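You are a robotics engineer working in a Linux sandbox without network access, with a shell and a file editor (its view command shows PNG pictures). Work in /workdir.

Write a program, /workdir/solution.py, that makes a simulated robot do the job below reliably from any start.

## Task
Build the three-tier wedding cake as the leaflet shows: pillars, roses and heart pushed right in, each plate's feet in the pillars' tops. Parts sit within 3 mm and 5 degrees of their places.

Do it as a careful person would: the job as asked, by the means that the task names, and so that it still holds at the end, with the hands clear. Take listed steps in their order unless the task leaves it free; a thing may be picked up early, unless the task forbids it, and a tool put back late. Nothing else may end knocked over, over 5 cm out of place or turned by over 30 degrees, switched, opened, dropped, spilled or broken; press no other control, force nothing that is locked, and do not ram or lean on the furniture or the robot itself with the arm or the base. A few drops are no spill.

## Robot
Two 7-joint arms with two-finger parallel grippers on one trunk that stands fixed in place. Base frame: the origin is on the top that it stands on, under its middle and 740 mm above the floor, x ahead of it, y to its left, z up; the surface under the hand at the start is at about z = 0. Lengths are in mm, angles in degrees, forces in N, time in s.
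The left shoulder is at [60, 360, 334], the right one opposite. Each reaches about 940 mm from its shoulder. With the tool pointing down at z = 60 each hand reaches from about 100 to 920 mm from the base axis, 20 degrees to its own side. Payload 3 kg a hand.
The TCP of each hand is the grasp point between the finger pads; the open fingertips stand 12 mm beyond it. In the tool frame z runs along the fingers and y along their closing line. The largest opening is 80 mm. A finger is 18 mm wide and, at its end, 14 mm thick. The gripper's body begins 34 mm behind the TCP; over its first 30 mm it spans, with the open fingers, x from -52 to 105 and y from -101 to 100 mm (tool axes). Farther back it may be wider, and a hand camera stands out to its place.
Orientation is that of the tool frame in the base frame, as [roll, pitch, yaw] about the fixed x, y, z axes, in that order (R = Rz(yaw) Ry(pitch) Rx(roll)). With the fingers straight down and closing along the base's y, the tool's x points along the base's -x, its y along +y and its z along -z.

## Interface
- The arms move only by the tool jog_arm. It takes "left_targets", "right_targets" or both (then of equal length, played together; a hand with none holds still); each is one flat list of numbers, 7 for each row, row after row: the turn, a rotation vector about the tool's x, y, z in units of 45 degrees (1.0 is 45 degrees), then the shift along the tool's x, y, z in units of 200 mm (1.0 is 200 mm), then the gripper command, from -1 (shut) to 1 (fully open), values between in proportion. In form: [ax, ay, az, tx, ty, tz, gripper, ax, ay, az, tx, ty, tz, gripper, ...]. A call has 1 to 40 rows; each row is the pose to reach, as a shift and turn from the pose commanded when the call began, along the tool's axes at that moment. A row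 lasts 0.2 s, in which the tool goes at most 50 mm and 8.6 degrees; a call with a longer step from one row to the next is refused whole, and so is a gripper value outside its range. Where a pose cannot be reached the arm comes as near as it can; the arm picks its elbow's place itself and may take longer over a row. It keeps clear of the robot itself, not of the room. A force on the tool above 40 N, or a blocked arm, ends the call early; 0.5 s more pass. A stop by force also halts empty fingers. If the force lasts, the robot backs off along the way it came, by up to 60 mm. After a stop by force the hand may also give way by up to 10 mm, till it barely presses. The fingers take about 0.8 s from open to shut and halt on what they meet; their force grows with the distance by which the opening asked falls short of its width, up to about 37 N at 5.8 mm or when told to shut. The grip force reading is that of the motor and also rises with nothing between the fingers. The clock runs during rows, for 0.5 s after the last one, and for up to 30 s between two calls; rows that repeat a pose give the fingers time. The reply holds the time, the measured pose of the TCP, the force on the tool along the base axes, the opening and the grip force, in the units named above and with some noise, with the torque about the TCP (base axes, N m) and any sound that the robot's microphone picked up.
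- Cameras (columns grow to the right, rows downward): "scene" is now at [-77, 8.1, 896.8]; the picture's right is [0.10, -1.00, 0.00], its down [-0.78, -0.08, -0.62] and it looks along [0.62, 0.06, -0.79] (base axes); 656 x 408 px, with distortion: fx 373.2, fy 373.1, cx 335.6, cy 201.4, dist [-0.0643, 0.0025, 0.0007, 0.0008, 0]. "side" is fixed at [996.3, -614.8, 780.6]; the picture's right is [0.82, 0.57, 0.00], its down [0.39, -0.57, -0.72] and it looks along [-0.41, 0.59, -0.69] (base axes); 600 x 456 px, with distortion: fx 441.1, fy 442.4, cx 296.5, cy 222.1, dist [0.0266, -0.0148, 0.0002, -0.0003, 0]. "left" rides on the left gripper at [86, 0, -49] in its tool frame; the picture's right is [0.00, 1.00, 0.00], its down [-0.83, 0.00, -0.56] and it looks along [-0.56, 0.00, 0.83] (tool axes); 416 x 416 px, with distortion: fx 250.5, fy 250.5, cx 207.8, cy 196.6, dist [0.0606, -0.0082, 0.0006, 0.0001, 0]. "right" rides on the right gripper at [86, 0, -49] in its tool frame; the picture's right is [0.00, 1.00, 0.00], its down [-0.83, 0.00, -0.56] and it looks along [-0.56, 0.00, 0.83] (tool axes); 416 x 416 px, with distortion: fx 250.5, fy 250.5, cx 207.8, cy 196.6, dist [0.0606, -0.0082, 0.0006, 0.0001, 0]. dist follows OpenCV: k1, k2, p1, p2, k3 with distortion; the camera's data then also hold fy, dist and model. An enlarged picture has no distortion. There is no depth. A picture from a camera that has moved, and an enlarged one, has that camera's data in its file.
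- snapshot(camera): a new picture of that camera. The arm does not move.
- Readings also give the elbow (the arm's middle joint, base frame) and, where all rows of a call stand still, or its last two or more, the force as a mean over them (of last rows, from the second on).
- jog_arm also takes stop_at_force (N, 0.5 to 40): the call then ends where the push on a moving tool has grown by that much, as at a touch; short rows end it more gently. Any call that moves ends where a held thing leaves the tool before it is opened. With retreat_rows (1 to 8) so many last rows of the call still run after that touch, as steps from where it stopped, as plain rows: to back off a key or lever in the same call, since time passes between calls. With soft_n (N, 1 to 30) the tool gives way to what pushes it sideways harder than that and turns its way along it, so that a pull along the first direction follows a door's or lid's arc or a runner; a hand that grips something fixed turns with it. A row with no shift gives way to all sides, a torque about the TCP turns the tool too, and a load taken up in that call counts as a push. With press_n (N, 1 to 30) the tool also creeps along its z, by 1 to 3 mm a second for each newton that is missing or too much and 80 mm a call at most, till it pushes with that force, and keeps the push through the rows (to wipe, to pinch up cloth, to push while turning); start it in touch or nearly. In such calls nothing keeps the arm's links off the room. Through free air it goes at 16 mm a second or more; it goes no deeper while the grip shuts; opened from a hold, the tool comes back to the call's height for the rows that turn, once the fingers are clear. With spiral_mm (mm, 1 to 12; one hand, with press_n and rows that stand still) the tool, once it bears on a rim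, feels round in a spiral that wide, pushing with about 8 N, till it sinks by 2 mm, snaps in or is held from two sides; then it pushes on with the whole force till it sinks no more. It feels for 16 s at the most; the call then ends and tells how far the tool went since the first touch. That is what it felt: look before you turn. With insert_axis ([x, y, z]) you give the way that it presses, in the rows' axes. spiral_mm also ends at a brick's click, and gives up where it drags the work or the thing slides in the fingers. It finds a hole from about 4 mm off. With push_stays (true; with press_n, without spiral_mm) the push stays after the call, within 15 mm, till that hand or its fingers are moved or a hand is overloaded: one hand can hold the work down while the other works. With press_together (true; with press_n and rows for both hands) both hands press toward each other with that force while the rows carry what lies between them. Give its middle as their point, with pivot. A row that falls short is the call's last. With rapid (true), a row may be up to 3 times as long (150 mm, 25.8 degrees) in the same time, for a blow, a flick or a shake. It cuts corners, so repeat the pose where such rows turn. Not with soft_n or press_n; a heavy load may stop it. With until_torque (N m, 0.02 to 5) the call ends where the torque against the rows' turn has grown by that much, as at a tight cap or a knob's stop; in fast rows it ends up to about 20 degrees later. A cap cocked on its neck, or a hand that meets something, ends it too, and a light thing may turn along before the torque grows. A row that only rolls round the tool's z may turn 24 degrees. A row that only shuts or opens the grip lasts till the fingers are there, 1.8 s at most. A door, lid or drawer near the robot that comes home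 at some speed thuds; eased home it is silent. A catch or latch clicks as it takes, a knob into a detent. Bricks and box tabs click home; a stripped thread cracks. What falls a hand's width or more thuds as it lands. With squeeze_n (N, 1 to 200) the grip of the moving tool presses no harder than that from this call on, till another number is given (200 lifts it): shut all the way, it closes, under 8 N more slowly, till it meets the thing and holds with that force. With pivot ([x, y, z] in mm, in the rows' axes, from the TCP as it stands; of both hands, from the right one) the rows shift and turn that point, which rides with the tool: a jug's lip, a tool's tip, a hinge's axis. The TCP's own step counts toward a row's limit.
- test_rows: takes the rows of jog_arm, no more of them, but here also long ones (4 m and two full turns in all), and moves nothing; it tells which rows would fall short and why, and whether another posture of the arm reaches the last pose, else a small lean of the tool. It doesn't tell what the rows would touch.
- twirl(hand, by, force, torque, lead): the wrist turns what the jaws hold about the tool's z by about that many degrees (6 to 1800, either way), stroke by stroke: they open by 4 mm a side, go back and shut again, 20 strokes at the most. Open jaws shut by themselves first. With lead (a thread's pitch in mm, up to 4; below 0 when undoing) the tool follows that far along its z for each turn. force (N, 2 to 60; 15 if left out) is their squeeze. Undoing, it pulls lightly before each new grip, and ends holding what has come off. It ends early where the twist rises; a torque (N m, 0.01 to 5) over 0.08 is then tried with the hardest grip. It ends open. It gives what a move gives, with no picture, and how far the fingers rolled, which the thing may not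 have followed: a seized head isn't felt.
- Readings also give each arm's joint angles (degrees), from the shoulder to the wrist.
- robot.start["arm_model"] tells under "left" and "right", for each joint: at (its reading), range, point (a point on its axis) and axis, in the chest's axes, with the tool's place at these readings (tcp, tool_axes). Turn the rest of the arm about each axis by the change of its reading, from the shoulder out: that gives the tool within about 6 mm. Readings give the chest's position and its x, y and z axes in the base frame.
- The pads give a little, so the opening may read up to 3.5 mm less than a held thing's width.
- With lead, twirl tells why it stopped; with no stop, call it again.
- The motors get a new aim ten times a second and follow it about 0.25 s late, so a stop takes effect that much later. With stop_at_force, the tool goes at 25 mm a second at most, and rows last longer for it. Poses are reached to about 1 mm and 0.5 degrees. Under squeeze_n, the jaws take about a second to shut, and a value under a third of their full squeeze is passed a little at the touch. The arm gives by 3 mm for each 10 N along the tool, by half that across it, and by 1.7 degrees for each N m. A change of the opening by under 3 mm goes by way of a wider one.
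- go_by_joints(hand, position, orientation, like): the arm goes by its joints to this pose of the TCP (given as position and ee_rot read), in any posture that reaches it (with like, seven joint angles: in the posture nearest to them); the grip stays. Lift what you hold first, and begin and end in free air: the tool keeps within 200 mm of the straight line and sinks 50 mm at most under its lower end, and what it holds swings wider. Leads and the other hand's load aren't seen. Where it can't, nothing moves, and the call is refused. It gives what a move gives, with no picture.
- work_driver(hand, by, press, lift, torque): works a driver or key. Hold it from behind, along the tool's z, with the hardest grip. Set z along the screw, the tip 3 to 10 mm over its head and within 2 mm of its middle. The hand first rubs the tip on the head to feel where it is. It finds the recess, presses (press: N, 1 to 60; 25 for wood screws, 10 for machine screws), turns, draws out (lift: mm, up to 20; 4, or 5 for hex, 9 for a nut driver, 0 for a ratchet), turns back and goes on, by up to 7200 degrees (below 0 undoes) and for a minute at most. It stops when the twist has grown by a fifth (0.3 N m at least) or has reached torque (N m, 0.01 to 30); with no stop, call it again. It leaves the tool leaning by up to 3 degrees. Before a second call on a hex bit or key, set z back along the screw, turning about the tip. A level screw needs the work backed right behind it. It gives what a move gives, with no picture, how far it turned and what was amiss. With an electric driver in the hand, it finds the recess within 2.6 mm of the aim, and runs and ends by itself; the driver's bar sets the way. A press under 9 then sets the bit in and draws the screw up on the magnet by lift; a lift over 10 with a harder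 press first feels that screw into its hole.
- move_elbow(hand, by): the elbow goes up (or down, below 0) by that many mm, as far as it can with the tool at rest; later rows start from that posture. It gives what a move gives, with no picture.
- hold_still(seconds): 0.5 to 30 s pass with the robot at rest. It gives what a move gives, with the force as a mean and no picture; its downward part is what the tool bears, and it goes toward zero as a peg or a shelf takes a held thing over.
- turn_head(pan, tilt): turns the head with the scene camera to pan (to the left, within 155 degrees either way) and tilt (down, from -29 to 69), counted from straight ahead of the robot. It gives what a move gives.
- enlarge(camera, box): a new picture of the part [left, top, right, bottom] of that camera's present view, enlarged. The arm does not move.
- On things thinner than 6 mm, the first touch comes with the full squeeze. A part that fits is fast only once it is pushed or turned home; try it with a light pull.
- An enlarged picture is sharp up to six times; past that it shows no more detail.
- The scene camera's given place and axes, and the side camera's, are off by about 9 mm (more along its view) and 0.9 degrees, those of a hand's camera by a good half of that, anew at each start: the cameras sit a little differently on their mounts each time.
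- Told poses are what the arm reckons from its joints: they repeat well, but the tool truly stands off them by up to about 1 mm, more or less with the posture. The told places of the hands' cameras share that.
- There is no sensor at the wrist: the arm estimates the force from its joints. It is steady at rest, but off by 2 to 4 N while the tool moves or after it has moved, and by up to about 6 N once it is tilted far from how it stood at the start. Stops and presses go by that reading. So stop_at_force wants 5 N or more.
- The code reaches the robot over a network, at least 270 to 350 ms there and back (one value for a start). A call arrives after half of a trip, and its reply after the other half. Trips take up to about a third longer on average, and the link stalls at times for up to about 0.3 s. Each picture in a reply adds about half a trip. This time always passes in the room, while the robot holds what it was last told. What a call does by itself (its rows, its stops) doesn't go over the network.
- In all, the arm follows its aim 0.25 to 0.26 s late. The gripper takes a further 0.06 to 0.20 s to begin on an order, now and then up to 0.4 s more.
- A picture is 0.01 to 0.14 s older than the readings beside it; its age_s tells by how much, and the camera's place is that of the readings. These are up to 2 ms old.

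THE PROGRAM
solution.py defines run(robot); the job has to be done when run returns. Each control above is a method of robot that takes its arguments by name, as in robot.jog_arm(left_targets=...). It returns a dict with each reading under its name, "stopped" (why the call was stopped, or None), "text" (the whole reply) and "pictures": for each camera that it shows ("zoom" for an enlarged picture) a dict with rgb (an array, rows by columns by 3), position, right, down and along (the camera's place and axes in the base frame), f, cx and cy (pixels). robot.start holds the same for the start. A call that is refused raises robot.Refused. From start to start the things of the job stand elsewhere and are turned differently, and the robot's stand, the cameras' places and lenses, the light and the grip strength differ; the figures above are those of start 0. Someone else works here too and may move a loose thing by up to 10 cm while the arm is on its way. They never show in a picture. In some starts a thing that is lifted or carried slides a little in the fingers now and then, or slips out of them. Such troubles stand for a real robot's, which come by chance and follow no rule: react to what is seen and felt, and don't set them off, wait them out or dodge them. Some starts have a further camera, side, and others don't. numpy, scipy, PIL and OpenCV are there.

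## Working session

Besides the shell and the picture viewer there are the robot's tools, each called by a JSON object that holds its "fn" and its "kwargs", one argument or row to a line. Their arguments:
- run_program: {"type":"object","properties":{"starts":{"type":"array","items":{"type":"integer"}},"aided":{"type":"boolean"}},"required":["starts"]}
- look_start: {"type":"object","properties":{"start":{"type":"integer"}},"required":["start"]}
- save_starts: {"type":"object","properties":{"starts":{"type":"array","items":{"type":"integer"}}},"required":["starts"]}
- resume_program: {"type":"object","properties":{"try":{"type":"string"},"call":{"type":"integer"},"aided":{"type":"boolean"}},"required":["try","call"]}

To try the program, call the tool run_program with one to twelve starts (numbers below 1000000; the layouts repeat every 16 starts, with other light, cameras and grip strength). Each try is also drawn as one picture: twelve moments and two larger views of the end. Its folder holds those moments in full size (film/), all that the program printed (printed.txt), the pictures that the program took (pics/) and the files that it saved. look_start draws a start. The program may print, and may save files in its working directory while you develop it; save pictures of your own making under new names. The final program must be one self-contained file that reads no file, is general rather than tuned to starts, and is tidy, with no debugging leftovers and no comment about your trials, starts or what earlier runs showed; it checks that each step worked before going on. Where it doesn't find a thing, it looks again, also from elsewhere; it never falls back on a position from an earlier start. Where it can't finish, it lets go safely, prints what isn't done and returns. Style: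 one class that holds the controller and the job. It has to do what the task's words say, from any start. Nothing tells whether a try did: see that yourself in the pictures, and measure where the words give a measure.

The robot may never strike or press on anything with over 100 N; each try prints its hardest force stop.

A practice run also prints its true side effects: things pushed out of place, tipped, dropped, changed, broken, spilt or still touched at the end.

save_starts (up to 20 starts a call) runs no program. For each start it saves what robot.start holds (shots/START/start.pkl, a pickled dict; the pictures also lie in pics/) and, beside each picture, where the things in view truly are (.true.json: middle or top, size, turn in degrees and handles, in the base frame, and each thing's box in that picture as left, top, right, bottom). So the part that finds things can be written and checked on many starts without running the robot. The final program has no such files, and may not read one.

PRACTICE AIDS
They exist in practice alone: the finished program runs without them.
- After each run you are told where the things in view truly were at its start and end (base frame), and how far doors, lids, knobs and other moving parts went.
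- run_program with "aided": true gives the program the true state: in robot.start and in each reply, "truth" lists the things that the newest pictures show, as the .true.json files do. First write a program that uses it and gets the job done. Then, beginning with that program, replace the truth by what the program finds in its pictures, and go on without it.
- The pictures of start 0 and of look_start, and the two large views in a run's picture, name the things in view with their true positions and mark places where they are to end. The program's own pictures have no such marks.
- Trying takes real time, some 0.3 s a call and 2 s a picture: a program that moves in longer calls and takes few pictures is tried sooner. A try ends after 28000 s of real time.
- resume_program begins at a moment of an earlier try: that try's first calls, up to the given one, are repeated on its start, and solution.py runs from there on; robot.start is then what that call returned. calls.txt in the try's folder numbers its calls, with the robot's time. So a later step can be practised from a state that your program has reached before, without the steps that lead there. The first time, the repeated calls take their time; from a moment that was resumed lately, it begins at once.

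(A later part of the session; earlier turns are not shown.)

```bash
cd /workdir && cat src/a_head.py src/b_kinds.py
```

```text
"""Builds the three-tier wedding cake: roses, tall pillars, middle tier, short pillars, top tier, heart.

Lengths are in mm and angles in degrees. Poses are 4x4 matrices in a world frame whose z = 0 is the table top.
A peg part's frame has its origin at the peg's tip and z along the part; a tier's frame lies in the middle of its
top, with x toward one of its pillars or feet.
"""
from itertools import combinations, islice, product
from types import SimpleNamespace

import cv2
import numpy as np
from scipy.optimize import least_squares
from scipy.spatial.transform import Rotation


def frame(at=(0, 0, 0), yaw=0, pitch=0, roll=0):
    pose = np.eye(4)
    pose[:3, :3] = Rotation.from_euler("xyz", [roll, pitch, yaw], degrees=True).as_matrix()
    pose[:3, 3] = at
    return pose


def twist(motion):
    """Poses from rows of [shift, rotation vector in degrees]."""
    motion = np.asarray(motion, float)
    poses = np.zeros(motion.shape[:-1] + (4, 4))
    poses[..., :3, :3] = Rotation.from_rotvec(np.radians(motion[..., 3:6])).as_matrix()
    poses[..., :3, 3] = motion[..., :3]
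    poses[..., 3, 3] = 1
    return poses


def moved(pose, by):
    pose = pose.copy()
    pose[:3, 3] += by
    return pose


def carry(pose, points):
    """Points given in a frame (or in each of a stack of frames), expressed in the frame's parent."""
    return np.asarray(points, float) @ np.swapaxes(pose[..., :3, :3], -1, -2) + pose[..., None, :3, 3]


def turn_between(a, b):
    """The rotation vector, in degrees about the axes of a, that turns a into b."""
    return np.degrees(Rotation.from_matrix(a[:3, :3].T @ b[:3, :3]).as_rotvec())


def apart(a, b):
    return norm(a[:3, 3] - b[:3, 3]), norm(turn_between(a, b))


def line(a, b, step=45, turn=8):
    """Evenly spaced poses after a, up to and with b."""
    shift, angle = apart(a, b)
    parts = np.arange(1, max(1, int(np.ceil(max(shift / step, angle / turn)))) + 1)[:, None]
    motion = np.r_[(inv(a) @ b)[:3, 3], turn_between(a, b)]
    return list(a @ twist(motion * parts / len(parts)))


def glide(a, b):
    """Closely spaced poses after a, up to and with b, on a straight line that begins and ends slowly."""
    parts = np.linspace(0, 1, int(6 + 1.1 * np.sqrt(apart(a, b)[0]) + apart(a, b)[1] / 8))[1:, None]
    return list(a @ twist(np.r_[(inv(a) @ b)[:3, 3], turn_between(a, b)] * parts ** 2 * (3 - 2 * parts)))


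def spun(pose, toward):
    """The pose turned about its own z until its x points as nearly as it can in a direction."""
    return pose @ frame(yaw=heading(np.asarray(toward) @ pose[:3, :3]))


def tilt(pose):
    """The angle between a frame's z and the vertical."""
    return np.degrees(np.arccos(np.clip(pose[2, 2], -1, 1)))


def heading(vector):
    return np.degrees(np.arctan2(vector[1], vector[0]))


def wrap(angle, period=360):
    return (angle + period / 2) % period - period / 2


def ring(radius, count, z=0, start=0):
    angles = np.radians(start + np.arange(count) * 360 / count)
    return np.c_[radius * np.cos(angles), radius * np.sin(angles), np.full(count, z)]


def lattice(*axes):
    return np.stack(np.meshgrid(*axes, indexing="ij"), -1).reshape(-1, len(axes)).astype(float)


def shell(low, high, spacing, margin):
    """Points over the faces of a box, each with the margin that it has to keep from obstacles."""
    points = lattice(*[np.linspace(a, b, int(np.ceil((b - a) / spacing)) + 1) for a, b in zip(low, high)])
    points = points[((points == low) | (points == high)).any(1)]
    return np.c_[points, np.full(len(points), margin)]


def box(pose, half):
    return SimpleNamespace(into=inv(pose), half=np.array(half, float), round=False, pad=0)


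def drum(pose, radius, low, high, pad=0):
    return SimpleNamespace(into=inv(pose @ frame((0, 0, (low + high) / 2))), round=True, pad=pad,
                           half=np.array([radius, (high - low) / 2]))


def distance(solid, points):
    """The signed distance of points from a box or drum."""
    local = np.abs(carry(solid.into, points))
    if solid.round:
        local = np.c_[np.hypot(local[:, 0], local[:, 1]), local[:, 2]]
    out = local - solid.half
    return np.sqrt((np.maximum(out, 0) ** 2).sum(1)) + np.minimum(out.max(1), 0) - solid.pad


norm, inv = np.linalg.norm, np.linalg.inv
HANDS = ("left", "right")
OTHER = {"left": "right", "right": "left"}
SIDE = {"left": 1, "right": -1}
UP = np.array([0.0, 0.0, 1.0])
DOWN = np.diag([-1.0, 1.0, -1.0, 1.0])
TABLE = box(frame((500, 0, -100)), (2000, 2000, 100))
TABLE_TOP = box(frame((510, 40, 0)), (335, 600, 500))
WALL = box(frame((500, 1190, 0)), (2000, 500, 2000))
NEAR_SIDE = box(frame((200, 0, 140)), (200, 600, 140))

# The gripper in its tool frame: palm, housing, side box, camera, flange and its handle, and one finger.
PALM = np.concatenate([shell(*part) for part in [
    ((-21, -100, -50), (21, 100, -34), 13, 3), ((-30, -103, -110), (30, 103, -55), 19, 4),
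    ((-53, -19, -84), (-29, 19, -44), 13, 3), ((72, -16, -84), (108, 16, -48), 12, 4),
    ((-42, -42, -185), (42, 42, -110), 21, 6), ((-30, -98, -160), (30, 98, -110), 25, 6)]])
FINGER = np.concatenate([shell((-9, 0, -6), (9, 13.5, 12.3), 6.5, 1), shell((-10, 10, -34), (10, 25, -20), 8, 1.5)])
PAD, PAD_MIDDLE = lattice((-9, 9), [0], (-5, 12.3)), 3.6
# Spheres round the forearm: distance back from the wrist, offset to the inner side, radius.
FOREARM = np.array([(0, -10, 50), (0, 40, 48), (0, 88, 48), (50, 100, 42), (100, 100, 42), (150, 75, 45),
                    (200, 35, 55), (250, 0, 62), (310, 0, 62), (380, 0, 65)], float)


def turned(*profile, at=(0, 0, 0)):
    """A convex solid of revolution about z from pairs of height and radius, as its corner points."""
    return np.concatenate([ring(radius, 20 if radius < 30 else 48, z) for z, radius in profile]) + at


def slab(pose, half):
    return carry(pose, lattice(*[(-size, size) for size in half]))


def kind(name, colour, pieces, solids, stances, **more):
    """What is known of a sort of thing: convex pieces for its outline, solids for its bulk, the ways it can rest."""
    chance = np.random.default_rng(0)
    sizes = np.array([np.sort(np.ptp(piece, axis=0))[1:].prod() for piece in pieces])
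    chosen = [pieces[i] for i in chance.choice(len(pieces), 60, p=sizes / sizes.sum())]
    core = np.array([chance.dirichlet((0.7, 0.7, 0.7)) @ chance.choice(piece, 3, replace=False) for piece in chosen])
    bulk = np.concatenate([piece[::max(len(piece) // 16, 1)] for piece in pieces])
    _, width, length = np.sort(np.ptp(np.concatenate(pieces), axis=0))
    more = {"faces": [], "grips": [], "leanings": [], "count": 1, "sure": 0.3, "slender": 5, "round": False, "peg": 0,
            **more}
    return SimpleNamespace(name=name, colour=colour, pieces=pieces, solids=solids, stances=stances, core=core,
                           width=width, length=length, middle=core.mean(0), bulk=np.c_[bulk, np.ones(len(bulk))],
                           **more)


def grounded(sort, stance):
    """Whether a thing touches the level that it is on in this stance, and is not borne by a block or riser."""
    return carry(stance, sort.bulk[:, :3])[:, 2].min() < 3


def grips_across(height, width, opening, spins, leans=(0, 15, 30, 42, 52, 62, 75, 90), cost=0, final=True, top=np.inf):
    """Grips across a part's axis at this height, or lower if the pads would reach over top, at various leans from it.

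    The part can be put in with the grips that have a family; those of one family differ only by a turn about it.
    """
    grips = []
    for spin, depth, lean in product(spins, (PAD_MIDDLE, 8), sorted({*leans, *np.negative(leans)})):
        tool = frame((0, 0, 0), spin, lean) @ DOWN @ frame((0, 0, -depth))
        grips.append(SimpleNamespace(tool=moved(tool, min(height, top - carry(tool, PAD)[:, 2].max()) * UP),
                                     width=width, opening=opening, family=(lean, depth, width) if final else None,
                                     cost=cost + 0.6 * min(abs(lean), 90) + 4 * (depth - PAD_MIDDLE)))
    return grips


def peg_part(name, colour, pieces, peg, lying, **more):
    """A part with a peg: it stands in its block or on its tip, or it lies with its tip at a height and a slope.

    After a fall it may also lean on something, with one end on the table.
    """
    solids = [drum(np.eye(4), np.hypot(x, y).max(), z.min(), z.max()) for x, y, z in map(np.transpose, pieces)]
    yaws = [0] if more["round"] else range(0, 180, 12)
    stances = [frame((0, 0, z), yaw) for z in (BLOCK_HEIGHT - peg, 0) for yaw in yaws]
    stances += [frame((0, 0, lying[0]), yaw, 0, lying[1]) for yaw in range(0, 360, 12)]
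    leanings = [frame((0, 0, -carry(frame(roll=slope), np.concatenate(pieces))[:, 2].min()), yaw, 0, slope)
                for slope, yaw in product((48, 68, 112), range(0, 360, 12))]
    return kind(name, colour, pieces, solids, stances, peg=peg, leanings=leanings, **more)


def pillar(name, colour, peg, height, **more):
    pieces = [turned((0, 3), (6, 5.9), (peg, 5.9)), turned((peg, 13), (peg + 4.5, 13)),
              turned((peg + 4.5, 10.5), (peg + 8.5, 10.5)), turned((peg + 8.5, 9), (height - 11, 9)),
              turned((height - 12, 9), (height - 8, 12), (height, 12))]
    grips = grips_across(height - 23, 17.5, 33, SPINS, top=height - 11)
    grips += grips_across(height - 23, 17.5, 33, SPINS, (105, 120, 135), final=False)
    grips += grips_across(peg - 14, 11.8, 26, SPINS, (45, 60, 75, 90, 105, 120, 135), cost=20, final=False)
    grips += [SimpleNamespace(tool=frame((0, 0, (peg + height) / 2), spin, 0, roll) @ frame((0, 0, -18)), family=None,
                              width=height - peg, opening=height - peg + 11, cost=110)
              for spin, roll in product(range(0, 360, 5), (90, -90))]
    return peg_part(name, colour, pieces, peg, (13.5, 91), faces=[ring(4.6, 20, height)], height=height, count=3,
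                    round=True, grips=grips, squeeze=12, **more)


def tier(name, radius, height, plate, top, sockets, feet=0, riser=0, base=4, **more):
    """A cake of this radius and height on a plate; top is the height of its top where it waits on its riser."""
    pieces = [turned((-height, radius), (-4.5, radius), (0, radius - 3)),
              turned((-height - base, plate), (-height, plate))]
    solids = [drum(np.eye(4), radius + 1, -height, 0), drum(np.eye(4), plate, -height - base, -height)]
    stances = [frame((0, 0, top), 180)]
    if feet:
        pieces += [turned((-FOOT, 2.3), (0, 3.2), at=at) for at in ring(feet, 3, -height - base)]
        solids.append(drum(np.eye(4), riser, -top, -height - base))
        stances.append(frame((0, 0, height + base + FOOT), 180))
    return kind(name, "pale", pieces, solids, stances, radius=radius, plate=plate, top=top, height=height + base,
                sockets=sockets, round=True, sure=0.5, **more)


def block(name, half):
    return kind(name, "wood", [slab(frame(), half)], [box(frame(), half)],
                [frame((0, 0, half[2]), yaw) for yaw in range(0, 180, 6)], faces=[slab(frame(), half)[1::2]])


BLOCK_HEIGHT, FOOT, SPINS = 44, 7, range(0, 360, 15)
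TALL_SEATS, ROSE_SEATS, SHORT_SEATS, HEART_SEAT = ring(48, 3), ring(79, 3, start=60), ring(32, 3), np.zeros((1, 3))
BOTTOM = tier("bottom tier", 100, 76, 122, 88, np.r_[TALL_SEATS, ROSE_SEATS], base=12, bores=[7.7] * 3 + [4.9] * 3)
MIDDLE = tier("middle tier", 65, 55, 79, 95, SHORT_SEATS, feet=48, riser=52, bores=[7.7] * 3)
TOP = tier("top tier", 38.5, 45, 53.5, 85, HEART_SEAT, feet=32, riser=39, bores=[4.9], squeeze=4.5, grips=[
    SimpleNamespace(tool=frame((0, 0, -15), yaw) @ DOWN, width=70, opening=80, cost=0) for yaw in range(0, 360, 60)])
TALL = pillar("tall pillar", "pale", 36, 96, tier=BOTTOM, seats=TALL_SEATS, sure=0.45)
SHORT = pillar("short pillar", "gold", 28, 73, tier=MIDDLE, seats=SHORT_SEATS)
ROSE = peg_part("rose", "rose", [turned((0, 1.5), (3, 3), (22, 3)), turned((22, 8), (27, 9)),
                                 turned((27, 9), (35, 14.5), (43, 16.6), (47, 14), (49, 8))],
                22, (3, 72), tier=BOTTOM, seats=ROSE_SEATS, count=3, round=True, squeeze=12,
                grips=grips_across(41, 32, 45, SPINS))
HALF_HEART = np.r_[turned((-2.75, 12.5), (2.75, 12.5))[:, [0, 2, 1]] + (11.5, 0, 62.5), [(0, -2.75, 36), (0, 2.75, 36)]]
HEART = peg_part("heart", "gold", [turned((0, 1.5), (3, 3), (40, 3)), turned((22, 8), (25, 8), (27, 4)),
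                                   HALF_HEART, HALF_HEART * (-1, 1, 1)],
                 22, (10, 95), tier=TOP, seats=HEART_SEAT, round=False, squeeze=12, slender=15,
                 grips=grips_across(59, 5, 24, (0, 180)) + grips_across(62, 48, 60, (90, 270), cost=40))
PILLAR_BLOCK = block("pillar block", (95, 55, BLOCK_HEIGHT / 2))
FLOWER_BLOCK = block("flower block", (125, 30, BLOCK_HEIGHT / 2))
BOARD = frame((30, 0, 133), 0, -26.5), (1.5, 210, 148.5)
LEAFLET = kind("leaflet", "pale", [slab(*BOARD)], [box(*BOARD), box(frame((-55, 0, 100)), (45, 160, 100))],
               [frame(yaw=yaw) for yaw in range(-45, 46, 5)])
KINDS = BOTTOM, MIDDLE, LEAFLET, TOP, PILLAR_BLOCK, FLOWER_BLOCK, ROSE, SHORT, HEART, TALL

HOVER = 25  # how high over its place a thing is first looked at
CRADLE_GAP = 60  # the opening of the fingers that hold the middle tier's plate between their sides
CLEAR, SNUG = 10, -8  # how far off its rim those fingers stand before and while they hold it
LEANS = 30, 27, 24.5, 22, 19  # how far they lean from the vertical, to bear it from below
RIBBON = -44  # the height of the middle of the ribbon round the middle tier
# Where to look for things: hand, point, slants, range and directions of view; first the whole table, then closer.
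ANY_WAY = range(0, 360, 30)
STATIONS = [("right", (630, -190, 0), (0, 12), 480, ANY_WAY), ("left", (620, 300, 0), (0, 12), 480, ANY_WAY),
            ("right", (420, -200, 80), (25, 10), 440, range(120, 250, 30))]
STATIONS += [("left" if y > 0 else "right", (x, y, 0), (slant, 12), 420, ANY_WAY)
             for slant in (0, 25) for y in (130, -90, 380, -340) for x in (720, 460)]
```

```bash
cd /workdir && cat src/c_motion.py
```

```text
class Setback(Exception):
    """A step did not go as planned."""


class CakeBuilder:
    def __init__(self, robot):
        self.robot = robot
        self.reading = robot.start
        self.random = np.random.default_rng(0)
        self.things, self.fixtures, self.given_up, self.overviews = [], [], [], {}
        self.stopped, self.slips, self.setbacks = None, 0, 0
        self.arms = {hand: self.describe_arm(hand) for hand in HANDS}

    # ---------------------------------------------------------------- the arms

    def describe_arm(self, hand):
        start = self.robot.start
        model, camera = start["arm_model"][hand], start["pictures"][hand]
        chest, tool, lens = np.eye(4), np.eye(4), np.eye(4)
        chest[:3] = np.c_[np.transpose(start["chest axes"]), start["chest position"]]
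        tool[:3] = np.c_[np.transpose(model["tool_axes"]), model["tcp"]]
        lens[:3] = np.c_[camera["right"], camera["down"], camera["along"], camera["position"]]
        points = carry(chest, model["point"])
        axes = np.array(model["axis"]) @ chest[:3, :3].T
        axes /= norm(axes, axis=1, keepdims=True)
        screws = np.zeros((7, 4, 4))
        screws[:, :3, :3] = np.cross(np.eye(3), axes[:, None])
        screws[:, :3, 3] = np.cross(points, axes)
        told = frame(start[hand + "_position"], *start[hand + "_ee_rot"][::-1])
        return SimpleNamespace(
            points=points, axes=axes, screws=screws, squares=screws @ screws, tool=chest @ tool,
            zero=np.array(model["at"]), limits=np.array(model["range"]).T + [[5], [-5]],
            camera=camera, mount=inv(told) @ lens, skew=np.eye(4), focus=1.0, icing=None, bias=np.zeros(3),
            aim=told, gap=80.0, load=None)

    def call(self, control, **arguments):
        reply = getattr(self.robot, control)(**arguments)
        if "left_position" in reply:
            self.reading = reply
        return reply

    def tool(self, hand):
        at = self.reading[hand + "_position"] + self.arms[hand].bias
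        return frame(at, *self.reading[hand + "_ee_rot"][::-1])

    def joints(self, hand):
        return np.array(self.reading[hand + "_joint angles"], float)

    def gap(self, hand):
        return self.reading[hand + "_finger_gap"]

    def jog(self, paths, step=45, turn=8, rest=1, **options):
        """Moves one or both tools through their lists of poses. Returns whether the moves went all the way."""
        rows = {}
        for hand, path in paths.items():
            poses = [self.arms[hand].aim] + list(path)
            rows[hand] = [pose for a, b in zip(poses, poses[1:]) for pose in line(a, b, step, turn)]
        count = max(map(len, rows.values())) + rest
        for first in range(0, count, 40):
            for hand, poses in rows.items():
                arm, targets = self.arms[hand], []
                part = [poses[min(i, len(poses) - 1)] for i in range(first, min(first + 40, count))]
                for pose in part:
                    shift = (inv(arm.aim) @ pose)[:3, 3]
                    targets += [*turn_between(arm.aim, pose) / 45, *shift / 200, arm.gap / 40 - 1]
                options[hand + "_targets"] = [float(value) for value in targets]
                arm.aim = part[-1]
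            self.stopped = self.call("jog_arm", **options)["stopped"]
            short = any(np.greater(apart(self.tool(hand), self.arms[hand].aim), (6, 3)).any() for hand in rows)
            if self.stopped or short:
                self.call("hold_still", seconds=0.5)
                for hand in rows:
                    self.arms[hand].aim = self.tool(hand)
                return False
        return True

    def move(self, hand, *path, **options):
        if not self.jog({hand: path}, **options):
            raise Setback(f"the {hand} hand did not get where it should")

    def ease(self, hand, *path, **options):
        """A short, exact move, which takes out what is left between the commanded and the measured pose."""
        lag = inv(self.tool(hand)) @ self.arms[hand].aim
        return self.jog({hand: [pose @ lag for pose in path]}, **options)

    def grip(self, hand, gap, force=200):
        """Opens or shuts the fingers; shut ones are given time until their opening is steady."""
        self.arms[hand].gap = gap
        self.jog({hand: [self.arms[hand].aim]}, rest=0 if gap else 3, squeeze_n=force)
        for _ in range(0 if gap else 6):
            before = self.gap(hand)
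            self.call("hold_still", seconds=0.5)
            if abs(self.gap(hand) - before) < 0.4:
                break

    # ---------------------------------------------------------------- kinematics

    def forward(self, hand, joints):
        """The tool's pose and each joint's place and axis at these joint angles."""
        arm = self.arms[hand]
        angles = np.radians(joints - arm.zero)[:, None, None]
        links = np.eye(4) + np.sin(angles) * arm.screws + (1 - np.cos(angles)) * arm.squares
        links[0, :3, 3] += arm.bias
        for i in range(1, 7):
            links[i] = links[i - 1] @ links[i]
        points = carry(links, arm.points[:, None])[:, 0]
        return links[6] @ arm.tool, points, (links[:, :3, :3] @ arm.axes[:, :, None])[:, :, 0]

    def inverse(self, hand, goal, joints, swivel=None):
        """Joint angles for a pose, found from the given ones; with swivel the elbow is drawn to that side."""
        low, high = self.arms[hand].limits
        for attempt in range(45):
            pose, points, axes = self.forward(hand, joints)
            spin = cv2.Rodrigues(goal[:3, :3] @ pose[:3, :3].T)[0][:, 0]
            error = np.r_[(goal[:3, 3] - pose[:3, 3]) / 300, spin]
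            jacobian = np.r_[np.cross(axes, pose[:3, 3] - points).T / 300, axes.T]
            solver = jacobian.T @ inv(jacobian @ jacobian.T + 1e-3 * np.eye(6))
            change = np.degrees(solver @ error)
            if swivel is not None and attempt < 25:
                pull = (np.array([0, 0, swivel, 0, 0, 0, 0]) - joints) * [0.1, 0, 0.5, 0, 0.2, 0, 0]
                pull += np.maximum(low + 20 - joints, 0) - np.maximum(joints - high + 20, 0)
                change += pull - solver @ jacobian @ pull
            if norm(error) < 3e-3 and np.abs(change).max() < 0.7:
                return joints
            joints = np.clip(joints + change / max(1, np.abs(change).max() / 20), low, high)
        return None

    def roll(self, hand, pose):
        """Roughly the angle of the last joint at a pose."""
        bearing = heading(pose[:3, 3] - self.arms[hand].points[1])
        return wrap(SIDE[hand] * (heading(pose[:3, 1]) - 90 - bearing) + 45) - 45

    def postures(self, hand, goal):
        """The postures that reach a pose, the more natural ones first."""
        shoulder = self.arms[hand].points[1]
        if norm(goal[:3, 3] - 210 * goal[:3, 2] - shoulder) > 815:
            return
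        bearing, roll = -SIDE[hand] * heading(goal[:3, 3] - shoulder), self.roll(hand, goal)
        for swivel in (0, 50, -50):
            for wrist in (roll, -45 + (-150 if roll > -45 else 150)):
                seed = np.clip([bearing, 15, 0, 110, 0, 70, wrist], *self.arms[hand].limits)
                joints = self.inverse(hand, goal, seed, swivel)
                if joints is not None:
                    yield joints
                    break
            else:
                return

    def follow(self, hand, poses, joints):
        """The postures in which the arm would pass along a path, or None if it cannot."""
        way = [joints]
        for a, b in zip(poses, poses[1:]):
            for pose in line(a, b, 45, 15):
                way.append(self.inverse(hand, pose, way[-1]))
                if way[-1] is None:
                    return None
        return way

    # ---------------------------------------------------------------- clearance and planning

    def limbs(self, hand, joints):
        """Spheres (x, y, z, radius) that cover the forearm and the wrist."""
        pose, points, axes = self.forward(hand, joints)
        back = axes[4] * np.sign(axes[4] @ (points[3] - points[4]))
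        forearm = points[4] + FOREARM[:, :2] @ np.array([back, -SIDE[hand] * axes[5]])
        wrist = carry(pose, [(0, 0, -165), (0, 0, -205), (0, 0, -245)])
        return np.r_[np.c_[forearm, FOREARM[:, 2]], np.c_[wrist, np.full(3, 50)]]

    @staticmethod
    def gripper_solids(pose, gap):
        parts = [((0, 0, -42), (21, 100, 8)), ((0, 0, -105), (30, 103, 55)), ((-41, 0, -64), (12, 19, 20))]
        for side in (1, -1):
            parts += [((0, side * (gap / 2 + 7), 3), (9.5, 7.5, 10)), ((0, side * (gap / 2 + 14), -20), (10, 12, 14))]
        return [box(pose @ frame(at), half) for at, half in parts]

    def arm_solids(self, hand, joints=None, pad=20):
        joints = self.joints(hand) if joints is None else joints
        pose = self.forward(hand, joints)[0]
        solids = [drum(frame(ball[:3]), 0, 0, 0, ball[3]) for ball in self.limbs(hand, joints)]
        solids += self.gripper_solids(pose, self.gap(hand)) + [box(pose @ frame((90, 0, -66)), (18, 16, 18))]
        for solid in solids:
            solid.pad += pad
        return solids

    @staticmethod
    def solids(thing):
        into = inv(thing.pose)
        return [SimpleNamespace(**{**vars(solid), "into": solid.into @ into}) for solid in thing.kind.solids]

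    def clutter(self, *spared):
        return [solid for thing in self.things if not any(thing is other for other in spared)
                for solid in self.solids(thing)]

    def obstacles(self, *spared):
        """The table first, then the wall and the things; until the leaflet is found, all the room it might take."""
        return [TABLE, WALL] + self.fixtures + self.clutter(*spared) + ([] if self.having(LEAFLET) else [NEAR_SIDE])

    @staticmethod
    def hand_points(gap, load=None):
        finger = FINGER + [0, gap / 2, 0, 0]
        points = [PALM, finger, finger * [1, -1, 1, 1]]
        if load is not None:
            points.append(np.c_[carry(load.grasp, load.kind.bulk[:, :3]), load.kind.bulk[:, 3]])
        return np.concatenate(points)

    @staticmethod
    def clearance(balls, solids, pose=np.eye(4), enough=40):
        """The least distance between the solids and spheres that are given in the frame of pose."""
        points, radii = carry(pose, balls[:, :3]), balls[:, 3]
        middle = (points.min(0) + points.max(0))[None] / 2
        extent = (norm(points - middle, axis=1) + radii).max()
        for solid in solids:
            if distance(solid, middle)[0] - extent < enough:
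                enough = min(enough, (distance(solid, points) - radii).min())
        return enough

    def plan(self, hand, options, solids, gap=None, spare=10, every_posture=False):
        """Yields the options that the arm can carry out, best first, each with the postures along its path.

        An option has a path of poses and a cost; room of less than spare mm round the hand adds to the cost.
        """
        waiting = sorted(options, key=lambda option: option.cost)
        for option in waiting:
            option.room = None
        while waiting:
            option = waiting.pop(0)
            if option.room is None:
                option.room, points = spare, self.hand_points(getattr(option, "gap", gap or self.gap(hand)))
                for pose in sorted(option.path, key=lambda pose: pose[2, 3]):
                    if option.room >= 0 and self.clearance(points, solids[:1], pose) >= 0:
                        option.room = self.clearance(points, solids[1:], pose, option.room)
                    else:
                        option.room = -1
                if option.room >= 0:
                    option.cost += 100 * (1 - option.room / spare) ** 2
                    waiting = sorted([option] + waiting, key=lambda option: option.cost)
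                continue
            for joints in self.postures(hand, option.path[0]):
                way = self.follow(hand, option.path, joints)
                if way and all(self.clearance(self.limbs(hand, q), solids) > 8 for q in way):
                    yield SimpleNamespace(**vars(option), way=way)
                    if not every_posture:
                        break

    def effort(self, hand, pose):
        """A cost for getting the tool to a pose, which is higher for a twisted wrist and for a long reach."""
        arm, roll, wrist = self.arms[hand], self.roll(hand, pose), pose[:3, 3] - 210 * pose[:3, 2]
        travel = 0.1 * abs(roll - self.joints(hand)[6]) + 0.03 * norm(pose[:3, 3] - arm.aim[:3, 3])
        stretch = 0.2 * max(norm(wrist - arm.points[1]) - 680, 0) + 0.1 * max(-SIDE[hand] * wrist[1] - 100, 0)
        return travel + stretch + max(abs(roll + 45) - 125, 0)

    def route(self, hand, goal, joints, solids):
        """A way up, across and down to a pose: the poses across, and the posture after them."""
        arm = self.arms[hand]
        points = self.hand_points(self.gap(hand), arm.load)

        def room(q):
            return min(self.clearance(points, solids, self.forward(hand, q)[0], 20),
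                       self.clearance(self.limbs(hand, q), solids, enough=20))

        ends = (arm.aim, self.joints(hand)), (goal, joints)
        least = [min(room(q) - 3, 0) for _, q in ends]
        for detour, height in product((False, True), (190, 250, 320, 400, 480)):
            tops, corners = [], []
            for (pose, q), allowed in zip(ends, least):
                for rise in np.linspace(1, 0, 4) * max(height - pose[2, 3], 0):
                    way = self.follow(hand, [pose, moved(pose, rise * UP)], q)
                    if way and all(room(q) >= allowed for q in way[1:]):
                        break
                tops.append(moved(pose, rise * UP))
                corners.append(way[-1] if way else q)
            if detour:
                corners.insert(1, next(self.postures(hand, self.parking(hand, height))))
            across = [q for a, b in zip(corners, corners[1:])
                      for q in np.linspace(a, b, int(np.abs(b - a).max() / 4) + 3)[1:]]
            need = np.minimum(15, np.minimum(np.arange(len(across)) * 3 + room(corners[0]),
                                             np.arange(len(across))[::-1] * 3 + room(corners[-1])) - 2)
            if all(room(q) >= wanted for q, wanted in zip(across, need)):
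                poses = [tops[0]]
                path = [self.forward(hand, q)[0] for q in across[:-1]] + [tops[1]]
                for pose, later in zip(path, path[1:]):
                    if np.greater(apart(poses[-1], later), (45, 8)).any():
                        poses.append(pose)
                return poses + [tops[1]], corners[-1]
        return None

    def travel(self, hand, goal, joints, first=True):
        """Takes the tool round all known things to a pose; the other arm makes way if it has to."""
        arm, other = self.arms[hand], OTHER[hand]
        route = self.route(hand, goal, joints, self.obstacles() + self.arm_solids(other))
        if route is None and first and not self.is_parked(other):
            self.park(other, first=False)
            route = self.route(hand, goal, joints, self.obstacles() + self.arm_solids(other))
        if route is None:
            raise Setback(f"there is no free way for the {hand} hand")
        poses, posture = route
        arrived = self.jog({hand: poses if norm(poses[0] - arm.aim) > 0.01 else poses[1:]})
        if self.stopped:
            raise Setback(f"the {hand} hand did not get across: {self.stopped}")
        if not arrived or norm(self.limbs(hand, self.joints(hand)) - self.limbs(hand, posture), axis=1).max() > 60:
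            angles = Rotation.from_matrix(poses[-1][:3, :3]).as_euler("xyz", degrees=True)
            reply = self.call("go_by_joints", hand=hand, position=(poses[-1][:3, 3] - arm.bias).tolist(),
                              orientation=angles.tolist(), like=posture.tolist())
            arm.aim = self.tool(hand) if reply["stopped"] else poses[-1]
        if apart(self.tool(hand), arm.aim)[0] > 2.5:
            arm.aim = self.tool(hand)
        if norm(goal - arm.aim) > 0.01:
            self.move(hand, goal)

    @staticmethod
    def parking(hand, height=420):
        return frame((340, 530 * SIDE[hand], max(height, 420))) @ DOWN

    def is_parked(self, hand):
        return apart(self.arms[hand].aim, self.parking(hand))[0] < 5

    def park(self, hand, first=True):
        if not self.is_parked(hand):
            self.travel(hand, self.parking(hand), next(self.postures(hand, self.parking(hand))), first)

    def go(self, hand, option):
        """Goes to the start of a planned path, after parking the other arm if that stands in the path."""
        solids = self.arm_solids(OTHER[hand], pad=30)
        points = self.hand_points(self.gap(hand))
        if any(min(self.clearance(points, solids, self.forward(hand, q)[0]),
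                   self.clearance(self.limbs(hand, q), solids)) < 0 for q in option.way):
            self.park(OTHER[hand])
        self.travel(hand, option.path[0], option.way[0])
```

```bash
cd /workdir && cat src/d_look.py src/e_fit.py
```

```text
    # ---------------------------------------------------------------- pictures

    def photo(self, hand, point=None, size=0):
        """A picture from a hand's camera: all that it sees, or a field size mm wide round a point."""
        arm = self.arms[hand]
        width = arm.camera["rgb"].shape[0]
        corner, side = np.zeros(2), width
        if point is not None:
            x, y, depth = carry(inv(self.tool(hand) @ arm.mount @ arm.skew), [point])[0]
            side = np.clip(size * arm.camera["f"] / depth, width / 6, width)
            middle = np.array([x, y]) * arm.camera["f"] / depth + [arm.camera["cx"], arm.camera["cy"]]
            corner = np.clip(middle - side / 2, 0, width - side)
        picture = self.call("enlarge", camera=hand, box=[int(v) for v in (*corner, *corner + side)])["pictures"]["zoom"]
        told = np.eye(4)
        told[:3] = np.c_[picture["right"], picture["down"], picture["along"], picture["position"]]
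        view = SimpleNamespace(hand=hand, told=told, rgb=picture["rgb"].astype(np.float32), told_f=picture["f"],
                               middle=np.array([picture["cx"], picture["cy"]]), maps={}, grippers=[
                solid for side in HANDS
                for solid in self.gripper_solids(self.tool(side), self.gap(side))])
        return self.rectify(view)

    def rectify(self, view):
        """Gives a picture its camera's pose and focal length as far as they are calibrated."""
        arm = self.arms[view.hand]
        view.pose, view.f = moved(view.told @ arm.skew, arm.bias), view.told_f * arm.focus
        return view

    @staticmethod
    def project(view, points):
        local = carry(inv(view.pose), points)
        return local[..., :2] / np.maximum(local[..., 2:], 1) * view.f + view.middle

    @staticmethod
    def unproject(view, pixels, z):
        """Where the rays through these pixels meet the level z."""
        rays = np.c_[(pixels - view.middle) / view.f, np.ones(len(pixels))] @ view.pose[:3, :3].T
        return view.pose[:3, 3] + rays * ((z - view.pose[2, 3]) / np.minimum(rays[:, 2:], -1e-3))

    @staticmethod
    def sample(image, pixels, outside=0):
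        flat = pixels.reshape(-1, pixels.shape[-2], 2).astype(np.float32)
        values = cv2.remap(image, flat, None, cv2.INTER_LINEAR, borderValue=(outside,) * 4)
        return values.reshape(pixels.shape[:-1] + image.shape[2:])

    def viewpoints(self, hand, point, slants, ranges, solids, yaws=range(0, 360, 30), near=25):
        """Options for looking at a point, slanted from the vertical by so much, with nothing in the line of sight.

        After a setback their costs are shuffled a little, so that the next look comes from elsewhere.
        """
        arm, options = self.arms[hand], []
        for (i, slant), (j, reach), yaw in product(enumerate(slants), enumerate(ranges), yaws):
            lens = frame(point, yaw + 90, 0, 180 - slant) @ frame((0, 0, -reach))
            sight = np.linspace(point, lens[:3, 3], int(reach / 10))[int(near / 10):-3]
            if self.clearance(np.c_[sight, np.linspace(0, 4, len(sight))], solids, enough=1) > 0:
                pose = lens @ inv(arm.mount @ arm.skew)
                cost = 12 * (i + j) + self.effort(hand, pose) + self.random.uniform(0, 20 * min(self.setbacks, 4))
                options.append(SimpleNamespace(path=[pose], yaw=yaw, cost=cost))
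        return options

    def look(self, hand, point, size, slants=(34, 20, 48), ranges=(230, 290), at=None, **more):
        """Brings a hand's camera to bear on a point (of the thing at) and takes a picture."""
        options = self.viewpoints(hand, point, slants, ranges, self.obstacles(at), **more)
        option = next(self.plan(hand, options, self.obstacles(), spare=25), None)
        if option is None:
            raise Setback(f"the {hand} camera cannot look at {np.round(point)}")
        self.go(hand, option)
        return self.photo(hand, point, size)

    def look_twice(self, point, size, at):
        """Two pictures whose lines of sight cross at a point, one from each hand if both can get there."""
        (near, far), aspects = self.nearer_first(point), (point, size, (34, 45, 25), (260, 330), at)
        try:
            first = self.look(far, *aspects, yaws=range(0, 360, 20))
        except Setback:
            first = self.look(near, *aspects, yaws=range(0, 360, 20))
        return [first, self.look(near, *aspects, yaws=heading(first.pose[:3, 2]) + np.r_[70:300:20])]

    # ---------------------------------------------------------------- holes and the cameras' calibration

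    def holes(self, view, z):
        """The round dark holes in bright level surfaces at the height z: rows of x, y, z and radius."""
        grey = cv2.GaussianBlur(view.rgb.mean(2), (0, 0), 0.7)
        scale = view.f / norm(self.unproject(view, np.array([grey.shape]) / 2, z)[0] - view.pose[:3, 3])
        ground = cv2.morphologyEx(grey, cv2.MORPH_CLOSE, np.ones((int(12 * scale) * 2 + 3,) * 2, np.uint8))
        shade = grey / (ground + 1)
        count, labels, stats, _ = cv2.connectedComponentsWithStats((shade < 0.75).astype(np.uint8))
        spokes, found = ring(1, 32), []
        for label in np.nonzero((stats[:, 4] > 6) & (stats[:, 4] < 500 * scale ** 2))[0]:
            rows, columns = np.nonzero(labels == label)
            points = self.unproject(view, np.c_[columns, rows], z)
            centre = points.mean(0)
            spread = np.sqrt(np.maximum(np.linalg.eigvalsh(np.cov(points[:, :2].T)), 0)) * 2
            radius = spread.mean()
            if shade[rows, columns].min() > 0.5 or spread[0] < 0.7 * spread[1] or not 2.5 < radius < 11:
                continue
            for _ in range(2):
                steps = np.linspace(radius - 2 - 1 / scale, radius + 2 + 2 / scale, 80)
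                values = self.sample(grey, self.project(view, centre + spokes[:, None] * steps[:, None]))
                outer = values[:, -8:].mean(1, keepdims=True)
                radii = steps[-1 - np.argmax(values[:, ::-1] < 0.8 * outer, 1)]
                terms = np.c_[spokes[:, :2], np.ones(len(spokes))]
                *shift, radius = circle = np.linalg.lstsq(terms, radii, rcond=None)[0]
                centre[:2] += shift
            if np.std(radii - terms @ circle) < 0.3 + 0.3 / scale and outer.min() > 0.7 * outer.max():
                found.append([*centre, radius])
        return np.array(found).reshape(-1, 4)

    @staticmethod
    def triangle(holes, radius, tolerance=0.08):
        """The frame of three big holes that lie evenly round a circle, with x to the one nearest the robot."""
        best, pose = tolerance, None
        for three in combinations(holes[holes[:, 3] > 6, :3], 3):
            centre = np.mean(three, 0)
            arms = (three - centre)[:, :2] @ [1, 1j]
            error = np.abs(np.abs(arms) / radius - 1).max()
            if error < best:
                best, pose = error, frame(centre, 180 + wrap(np.angle((arms ** 3).sum(), deg=True) / 3 - 180, 120))
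        return pose

    def sight_cake(self, view):
        """The bottom tier's pose by its holes, and those that a picture shows with their pixels; None if too few.

        A camera that is not yet calibrated may show the pattern a good deal too large or too small.
        """
        holes = self.holes(view, BOTTOM.top)
        pose = self.triangle(holes, norm(TALL_SEATS[0]), tolerance=0.18)
        if pose is None:
            return None
        patterns = carry(pose, np.linspace(0.8, 1.2, 21)[:, None, None] * BOTTOM.sockets)
        gaps = min(norm(patterns[:, :, None] - holes[:, :3], axis=3), key=lambda gaps: gaps.min(1).clip(0, 4).sum())
        seen = gaps.min(1) < 4
        if seen.sum() < 4:
            return None
        pixels = self.project(view, holes[gaps.argmin(1)[seen], :3])
        return SimpleNamespace(view=view, pose=pose, points=BOTTOM.sockets[seen], pixels=pixels)

    def calibrate(self, hand, tier):
        """Finds how the camera really sits on the hand from several views of the bottom tier's six holes."""
        arm, sightings = self.arms[hand], []
        bearing = heading(tier.pose[:3, 3] - arm.points[1])
        for turn, slant, reach in (-140, 22, 300), (-80, 42, 230), (-10, 45, 300), (25, 15, 220), (85, 30, 260):
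            yaws = bearing + SIDE[hand] * turn + np.array([-12, 0, 12])
            try:
                view = self.look(hand, tier.pose[:3, 3], 215, (slant, 34), (reach, 320), tier, yaws=yaws)
            except Setback:
                continue
            sighting = self.sight_cake(view)
            if sighting:
                tier.pose = sighting.pose
                sightings.append(sighting)
        if len(sightings) < 4:
            raise Setback("the bottom tier's holes were not seen often enough")

        def misfit(x):
            arm.skew, arm.focus, errors = twist(x[:6]), 1 + x[6] / 100, [x[:7] / [60, 60, 60, 6, 6, 6, 6]]
            for seen in sightings:
                pixels = self.project(self.rectify(seen.view), carry(frame(x[7:10], x[10]), seen.points))
                errors.append((pixels - seen.pixels).ravel() * 250 / seen.view.f)
            return np.concatenate(errors)

        arm.bias = np.zeros(3)
        start = np.r_[np.zeros(7), tier.pose[:3, 3], 180 + wrap(heading(tier.pose[:3, 0]) - 180, 120)]
        result = least_squares(misfit, start, loss="soft_l1", f_scale=0.3)
        error = np.sqrt(np.mean(misfit(result.x) ** 2))
        if error > 0.6:
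            arm.skew, arm.focus = np.eye(4), 1.0
            raise Setback(f"the {hand} camera's views of the bottom tier do not agree")
        spots = carry(tier.pose, np.r_[ring(25, 24), ring(65, 24)])
        icing = np.concatenate([self.sample(seen.view.rgb, self.project(seen.view, spots)) for seen in sightings])
        unclipped = icing.max(1) <= np.clip(245, *np.percentile(icing.max(1), (5, 50)))
        arm.icing = np.log(icing[unclipped] + 4).mean(0)
        return frame(result.x[7:10], result.x[10])

    # ---------------------------------------------------------------- finding shapes in pictures

    def colour(self, view, name):
        """How much each pixel has the named colour, from 0 to 1, judged against the cake's icing."""
        if name not in view.maps:
            light = np.log(cv2.GaussianBlur(view.rgb, (0, 0), 0.8) + 4) - self.arms[view.hand].icing
            bright = light[..., 1]
            red, blue = light[..., 0] - bright, light[..., 2] - bright
            margins = {
                "table": [(blue - red - 0.24) / 0.1],
                "pale": [(0.24 - blue + red) / 0.1, (0.1 - red) / 0.08, (blue + 0.12) / 0.08, (bright + 0.65) / 0.25],
                "wood": [(red - 0.08) / 0.1, (-0.07 - blue) / 0.16, (red + 0.52 * blue) / 0.05],
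                "gold": [(-0.2 - blue) / 0.16, (-0.5 * blue - red) / 0.05, (red + 0.02) / 0.05],
                "rose": [np.maximum(np.minimum(red - 0.42, blue), np.minimum(-0.03 - red, -0.1 - blue)) / 0.15]}[name]
            view.maps[name] = np.clip(np.min(margins, 0) + 0.5, 0, 1).astype(np.float32)
        return view.maps[name]

    def edges(self, view, name, blur):
        """At one scale: the picture's gradient tensor, and the gradient of the named colour."""
        def slopes(image):
            image = cv2.GaussianBlur(image, (0, 0), blur) * (blur * 2.5 / 8)
            return cv2.Sobel(image, -1, 1, 0), cv2.Sobel(image, -1, 0, 1)

        if blur not in view.maps:
            x, y = slopes(np.log(view.rgb + 25))
            view.maps[blur] = np.dstack([(x * x).sum(2), (x * y).sum(2), (y * y).sum(2)])
        if (name, blur) not in view.maps:
            view.maps[name, blur] = np.dstack(slopes(self.colour(view, name)))
        return view.maps[blur], view.maps[name, blur]

    def visible(self, view, points, solids):
        """Which points lie inside the picture with nothing in front of them."""
        pixels = self.project(view, points)
        seen = ((pixels > 3) & (pixels < view.rgb.shape[0] - 4)).all(1)
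        rays = view.pose[:3, 3] - points
        reach = norm(rays, axis=1).min()
        steps = np.r_[1.5, np.arange(5, 40, 5), np.arange(40, reach - 35, 9)][:, None, None]
        sight = points + steps * rays / norm(rays, axis=1, keepdims=True)
        bundle = sight.mean(1)
        girth = norm(sight - bundle[:, None], axis=2).max(1)
        for solid in solids + view.grippers:
            near = distance(solid, bundle) < girth
            if near.any():
                seen &= distance(solid, sight[near].reshape(-1, 3)).reshape(-1, len(points)).min(0) > 0
        return seen

    def outline(self, view, sort, pose, solids):
        """Visible points on a thing's outline, in its own frame, with their outward normals in the picture."""
        faces = [face for face in sort.faces if carry(inv(pose), [view.pose[:3, 3]])[0, 2] > face[0, 2] + 30]
        hulls = []
        for piece in sort.pieces + faces:
            pixels = self.project(view, carry(pose, piece))
            order = cv2.convexHull(pixels.astype(np.float32), returnPoints=False)[:, 0]
            order = np.r_[order, order[0]]
            along = np.diff(pixels[order], axis=0)
            normals = along[:, ::-1] * (1, -1) / (norm(along, axis=1, keepdims=True) + 1e-9)
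            hulls.append((piece[order], np.r_[0, np.cumsum(norm(along, axis=1))], normals,
                          (normals * pixels[order[:-1]]).sum(1)))
        spacing = sum(hull[1][-1] for hull in hulls) / 220
        points, outward = [], []
        for i, (corners, lengths, normals, _) in enumerate(hulls):
            stations = np.arange(spacing / 2, lengths[-1], spacing)
            spots = np.column_stack([np.interp(stations, lengths, column) for column in corners.T])
            normals = normals[np.searchsorted(lengths, stations) - 1]
            beyond = self.project(view, carry(pose, spots)) + 0.7 * normals
            free = np.ones(len(spots), bool)
            for j, hull in enumerate(hulls[:len(sort.pieces)]):
                if j != i and i < len(sort.pieces):
                    free &= (beyond @ hull[2].T - hull[3]).max(1) > 0
            points.append(spots[free])
            outward.append(normals[free] * (-1 if i >= len(sort.pieces) and sort.peg else 1))
        points, outward = np.concatenate(points), np.concatenate(outward)
        seen = self.visible(view, carry(pose, points), solids)
        return points[seen], outward[seen]

    def match(self, view, sort, poses, outline, blur):
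        """How well each point of the outline lies on an edge of the picture, for each of the poses."""
        points, (x, y) = outline[0], outline[1].T
        pixels = self.project(view, carry(poses, points))
        tensor, slope = (self.sample(image, pixels) for image in self.edges(view, sort.colour, blur))
        across = tensor[..., 0] * x * x + 2 * tensor[..., 1] * x * y + tensor[..., 2] * y * y
        across, along = np.sqrt(np.abs([across, tensor[..., 0] + tensor[..., 2] - across]))
        edge = across / (across + 0.15) - along / (along + 0.15)
        return edge - 0.5 * (slope[..., 0] * x + slope[..., 1] * y)

    def fit(self, sort, pose, views, spread, solids, axes=np.eye(4), rounds=10):
        """The pose near the given one at which a thing's outline suits the pictures best, and how well it does.

        spread says by how much the pose may be off: three shifts and three turns, in the given axes.
        """
        pivot = axes.copy()
        pivot[:3, 3] = carry(pose, [sort.middle])[0]
        local, spread = inv(pivot) @ pose, np.array(spread, float)
        mean, shape = np.zeros(6), np.eye(6)
        for step in range(rounds):
            if step % 3 == 0:
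                outlines = [self.outline(view, sort, pivot @ twist(mean * spread) @ local, solids) for view in views]
                seen = [(view, outline) for view, outline in zip(views, outlines) if len(outline[0]) > 15]
                if not seen:
                    return pose, 0.0
            trials = mean + self.random.standard_normal((300 if step < 2 else 120, 6)) @ shape.T
            poses = pivot @ twist(trials * spread) @ local
            scores = -0.002 * (trials ** 2).sum(1)
            for view, outline in seen:
                scatter = np.median(self.project(view, carry(poses[:30], outline[0][::8])).std(0).max(1))
                blur = 2 ** int(np.clip(np.log2(scatter + 1e-9) - 0.5, 0, 3))
                scores += self.match(view, sort, poses, outline, blur).mean(1) / len(seen)
            best = trials[np.argsort(-scores)[:16]]
            mean = best.mean(0)
            shape = np.linalg.cholesky(0.9 * np.cov(best.T) + 0.2 * shape @ shape.T + 1e-9 * np.eye(6))
        pose = pivot @ twist(mean * spread) @ local
        return pose, self.quality(sort, pose, views, solids)

    def quality(self, sort, pose, views, solids):
        """How surely the pictures show the thing at this pose: near 0 for not at all, over 0.4 for plainly."""
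        marks = []
        for view in views:
            outline, core = self.outline(view, sort, pose, solids), carry(pose, sort.core)
            core = core[self.visible(view, core, solids)]
            if len(outline[0]) > 15 and len(core) > 5:
                filled = self.sample(self.colour(view, sort.colour), self.project(view, core)).mean()
                blur = 1.5 if view.f < 2.2 * norm(core[0] - view.pose[:3, 3]) else 3
                scores, normals = self.match(view, sort, pose[None], outline, blur)[0], outline[1]
                pinned = np.linalg.eigvalsh(normals.T * np.maximum(scores, 0.01) @ normals)
                typical = np.sort(scores)[len(scores) // 10:-len(scores) // 4].mean()
                whole = min(1, sort.slender * pinned[0] / pinned[1], len(core) / 18)
                marks.append(typical * min(1, filled / 0.7) * whole)
        return float(np.mean(marks)) if marks else 0.0

    def accounted_for(self, view, colour):
        """The pixels that known things of a colour take up."""
        taken = np.zeros(view.rgb.shape[:2], np.uint8)
        for thing in self.things:
            for piece in thing.kind.pieces if thing.kind.colour == colour else []:
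                points = carry(thing.pose, piece)
                if carry(inv(view.pose), points)[:, 2].min() > 50:
                    cv2.fillConvexPoly(taken, cv2.convexHull(self.project(view, points).round().astype(np.int32)), 1)
        return cv2.dilate(taken, np.ones((3, 3), np.uint8)) > 0

    def guesses(self, sort, view, levels, stances):
        """Poses of rest, on surfaces at these levels, in which a thing would cover a new patch of its colour."""
        solids, mask = self.clutter(), self.colour(view, sort.colour)
        scale = view.f / (view.pose[2, 3] - 40)
        stride = max(1, int(sort.width * scale / 6))
        small = cv2.resize(mask, None, fx=0.25, fy=0.25, interpolation=cv2.INTER_AREA)
        standout = mask - 0.8 * cv2.resize(cv2.GaussianBlur(small, (0, 0), 0.1 * sort.width * scale), mask.shape)
        standout[self.accounted_for(view, sort.colour)] = 0
        pixels = np.argwhere(cv2.blur(standout, (stride, stride))[::stride, ::stride] > 0.22)[:, ::-1] * stride
        found = []
        for level, stance in product(levels, stances if len(pixels) else []):
            if level and not grounded(sort, stance):
                continue
            middle, neck = carry(moved(stance, level * UP), [sort.middle, (sort.peg + 3) * UP])
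            spots = self.unproject(view, pixels, middle[2])
            spots = spots[(np.abs(spots[:, :2] - (560, 40)) < (400, 640)).all(1)]
            for solid in solids:
                spots = spots[(distance(solid, spots) > 0) & (distance(solid, spots + neck - middle) > 0)]
            if level:
                under, over = (np.min([distance(solid, spots * (1, 1, 0) + z * UP) for solid in solids], 0)
                               for z in (level - 2, level + 2))
                spots = spots[(under < 0) & (over > 0)]
            if len(spots):
                shifts = spots - middle + level * UP
                scores = self.sample(standout, self.project(view, carry(stance, sort.core) + shifts[:, None])).mean(1)
                found += [(scores[i], moved(stance, shifts[i])) for i in np.argsort(-scores)[:25] if scores[i] > 0.1]
        return [pose for _, pose in sorted(found, key=lambda guess: -guess[0])]

    def search_top(self, sort, tier, views):
        """The likeliest pose and quality of a part that rests on a tier, going by edges since it may be as pale."""
        spots = lattice(*[np.arange(-tier.kind.radius, tier.kind.radius, 4)] * 2, *[[0]] * 4)
        shifts, hits = twist(spots[norm(spots, axis=1) < tier.kind.radius]), []
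        for stance in [stance for stance in sort.stances if grounded(sort, stance)]:
            pose = moved(stance, tier.pose[:3, 3] - self.centre(sort, stance) * (1, 1, 0))
            scores = sum(self.match(view, sort, shifts @ pose, self.outline(view, sort, pose, []), 4).mean(1)
                         for view in views)
            hits.append((scores.max(), shifts[scores.argmax()] @ pose))
        fits = [self.fit(sort, pose, views, self.slack(sort, pose, 3, 1), self.clutter())
                for _, pose in sorted(hits, key=lambda hit: -hit[0])[:8]]
        return max(fits, key=lambda fit: fit[1])

    def search(self, sort, view, count, levels, stances):
        """Where a picture may show further things of a sort: pairs of pose and quality."""
        tried, found = [], []
        for pose in self.guesses(sort, view, levels, stances):
            spot = carry(pose, [sort.middle])[0]
            if len(tried) < 4 * count + 3 and not any(norm(spot - other) < 0.8 * sort.width and pose[:3, 2] @ axis > 0.5
                                                      and abs(spot[2] - other[2]) < 5 for other, axis in tried):
                tried.append((spot, pose[:3, 2]))
                size, turn = 2 + sort.width / 14, 0 if sort.round and tilt(pose) < 45 else 6
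                found.append(self.fit(sort, pose, [view], (size, size, 0, 0, 0, turn), self.clutter(), rounds=7))
        return found
```

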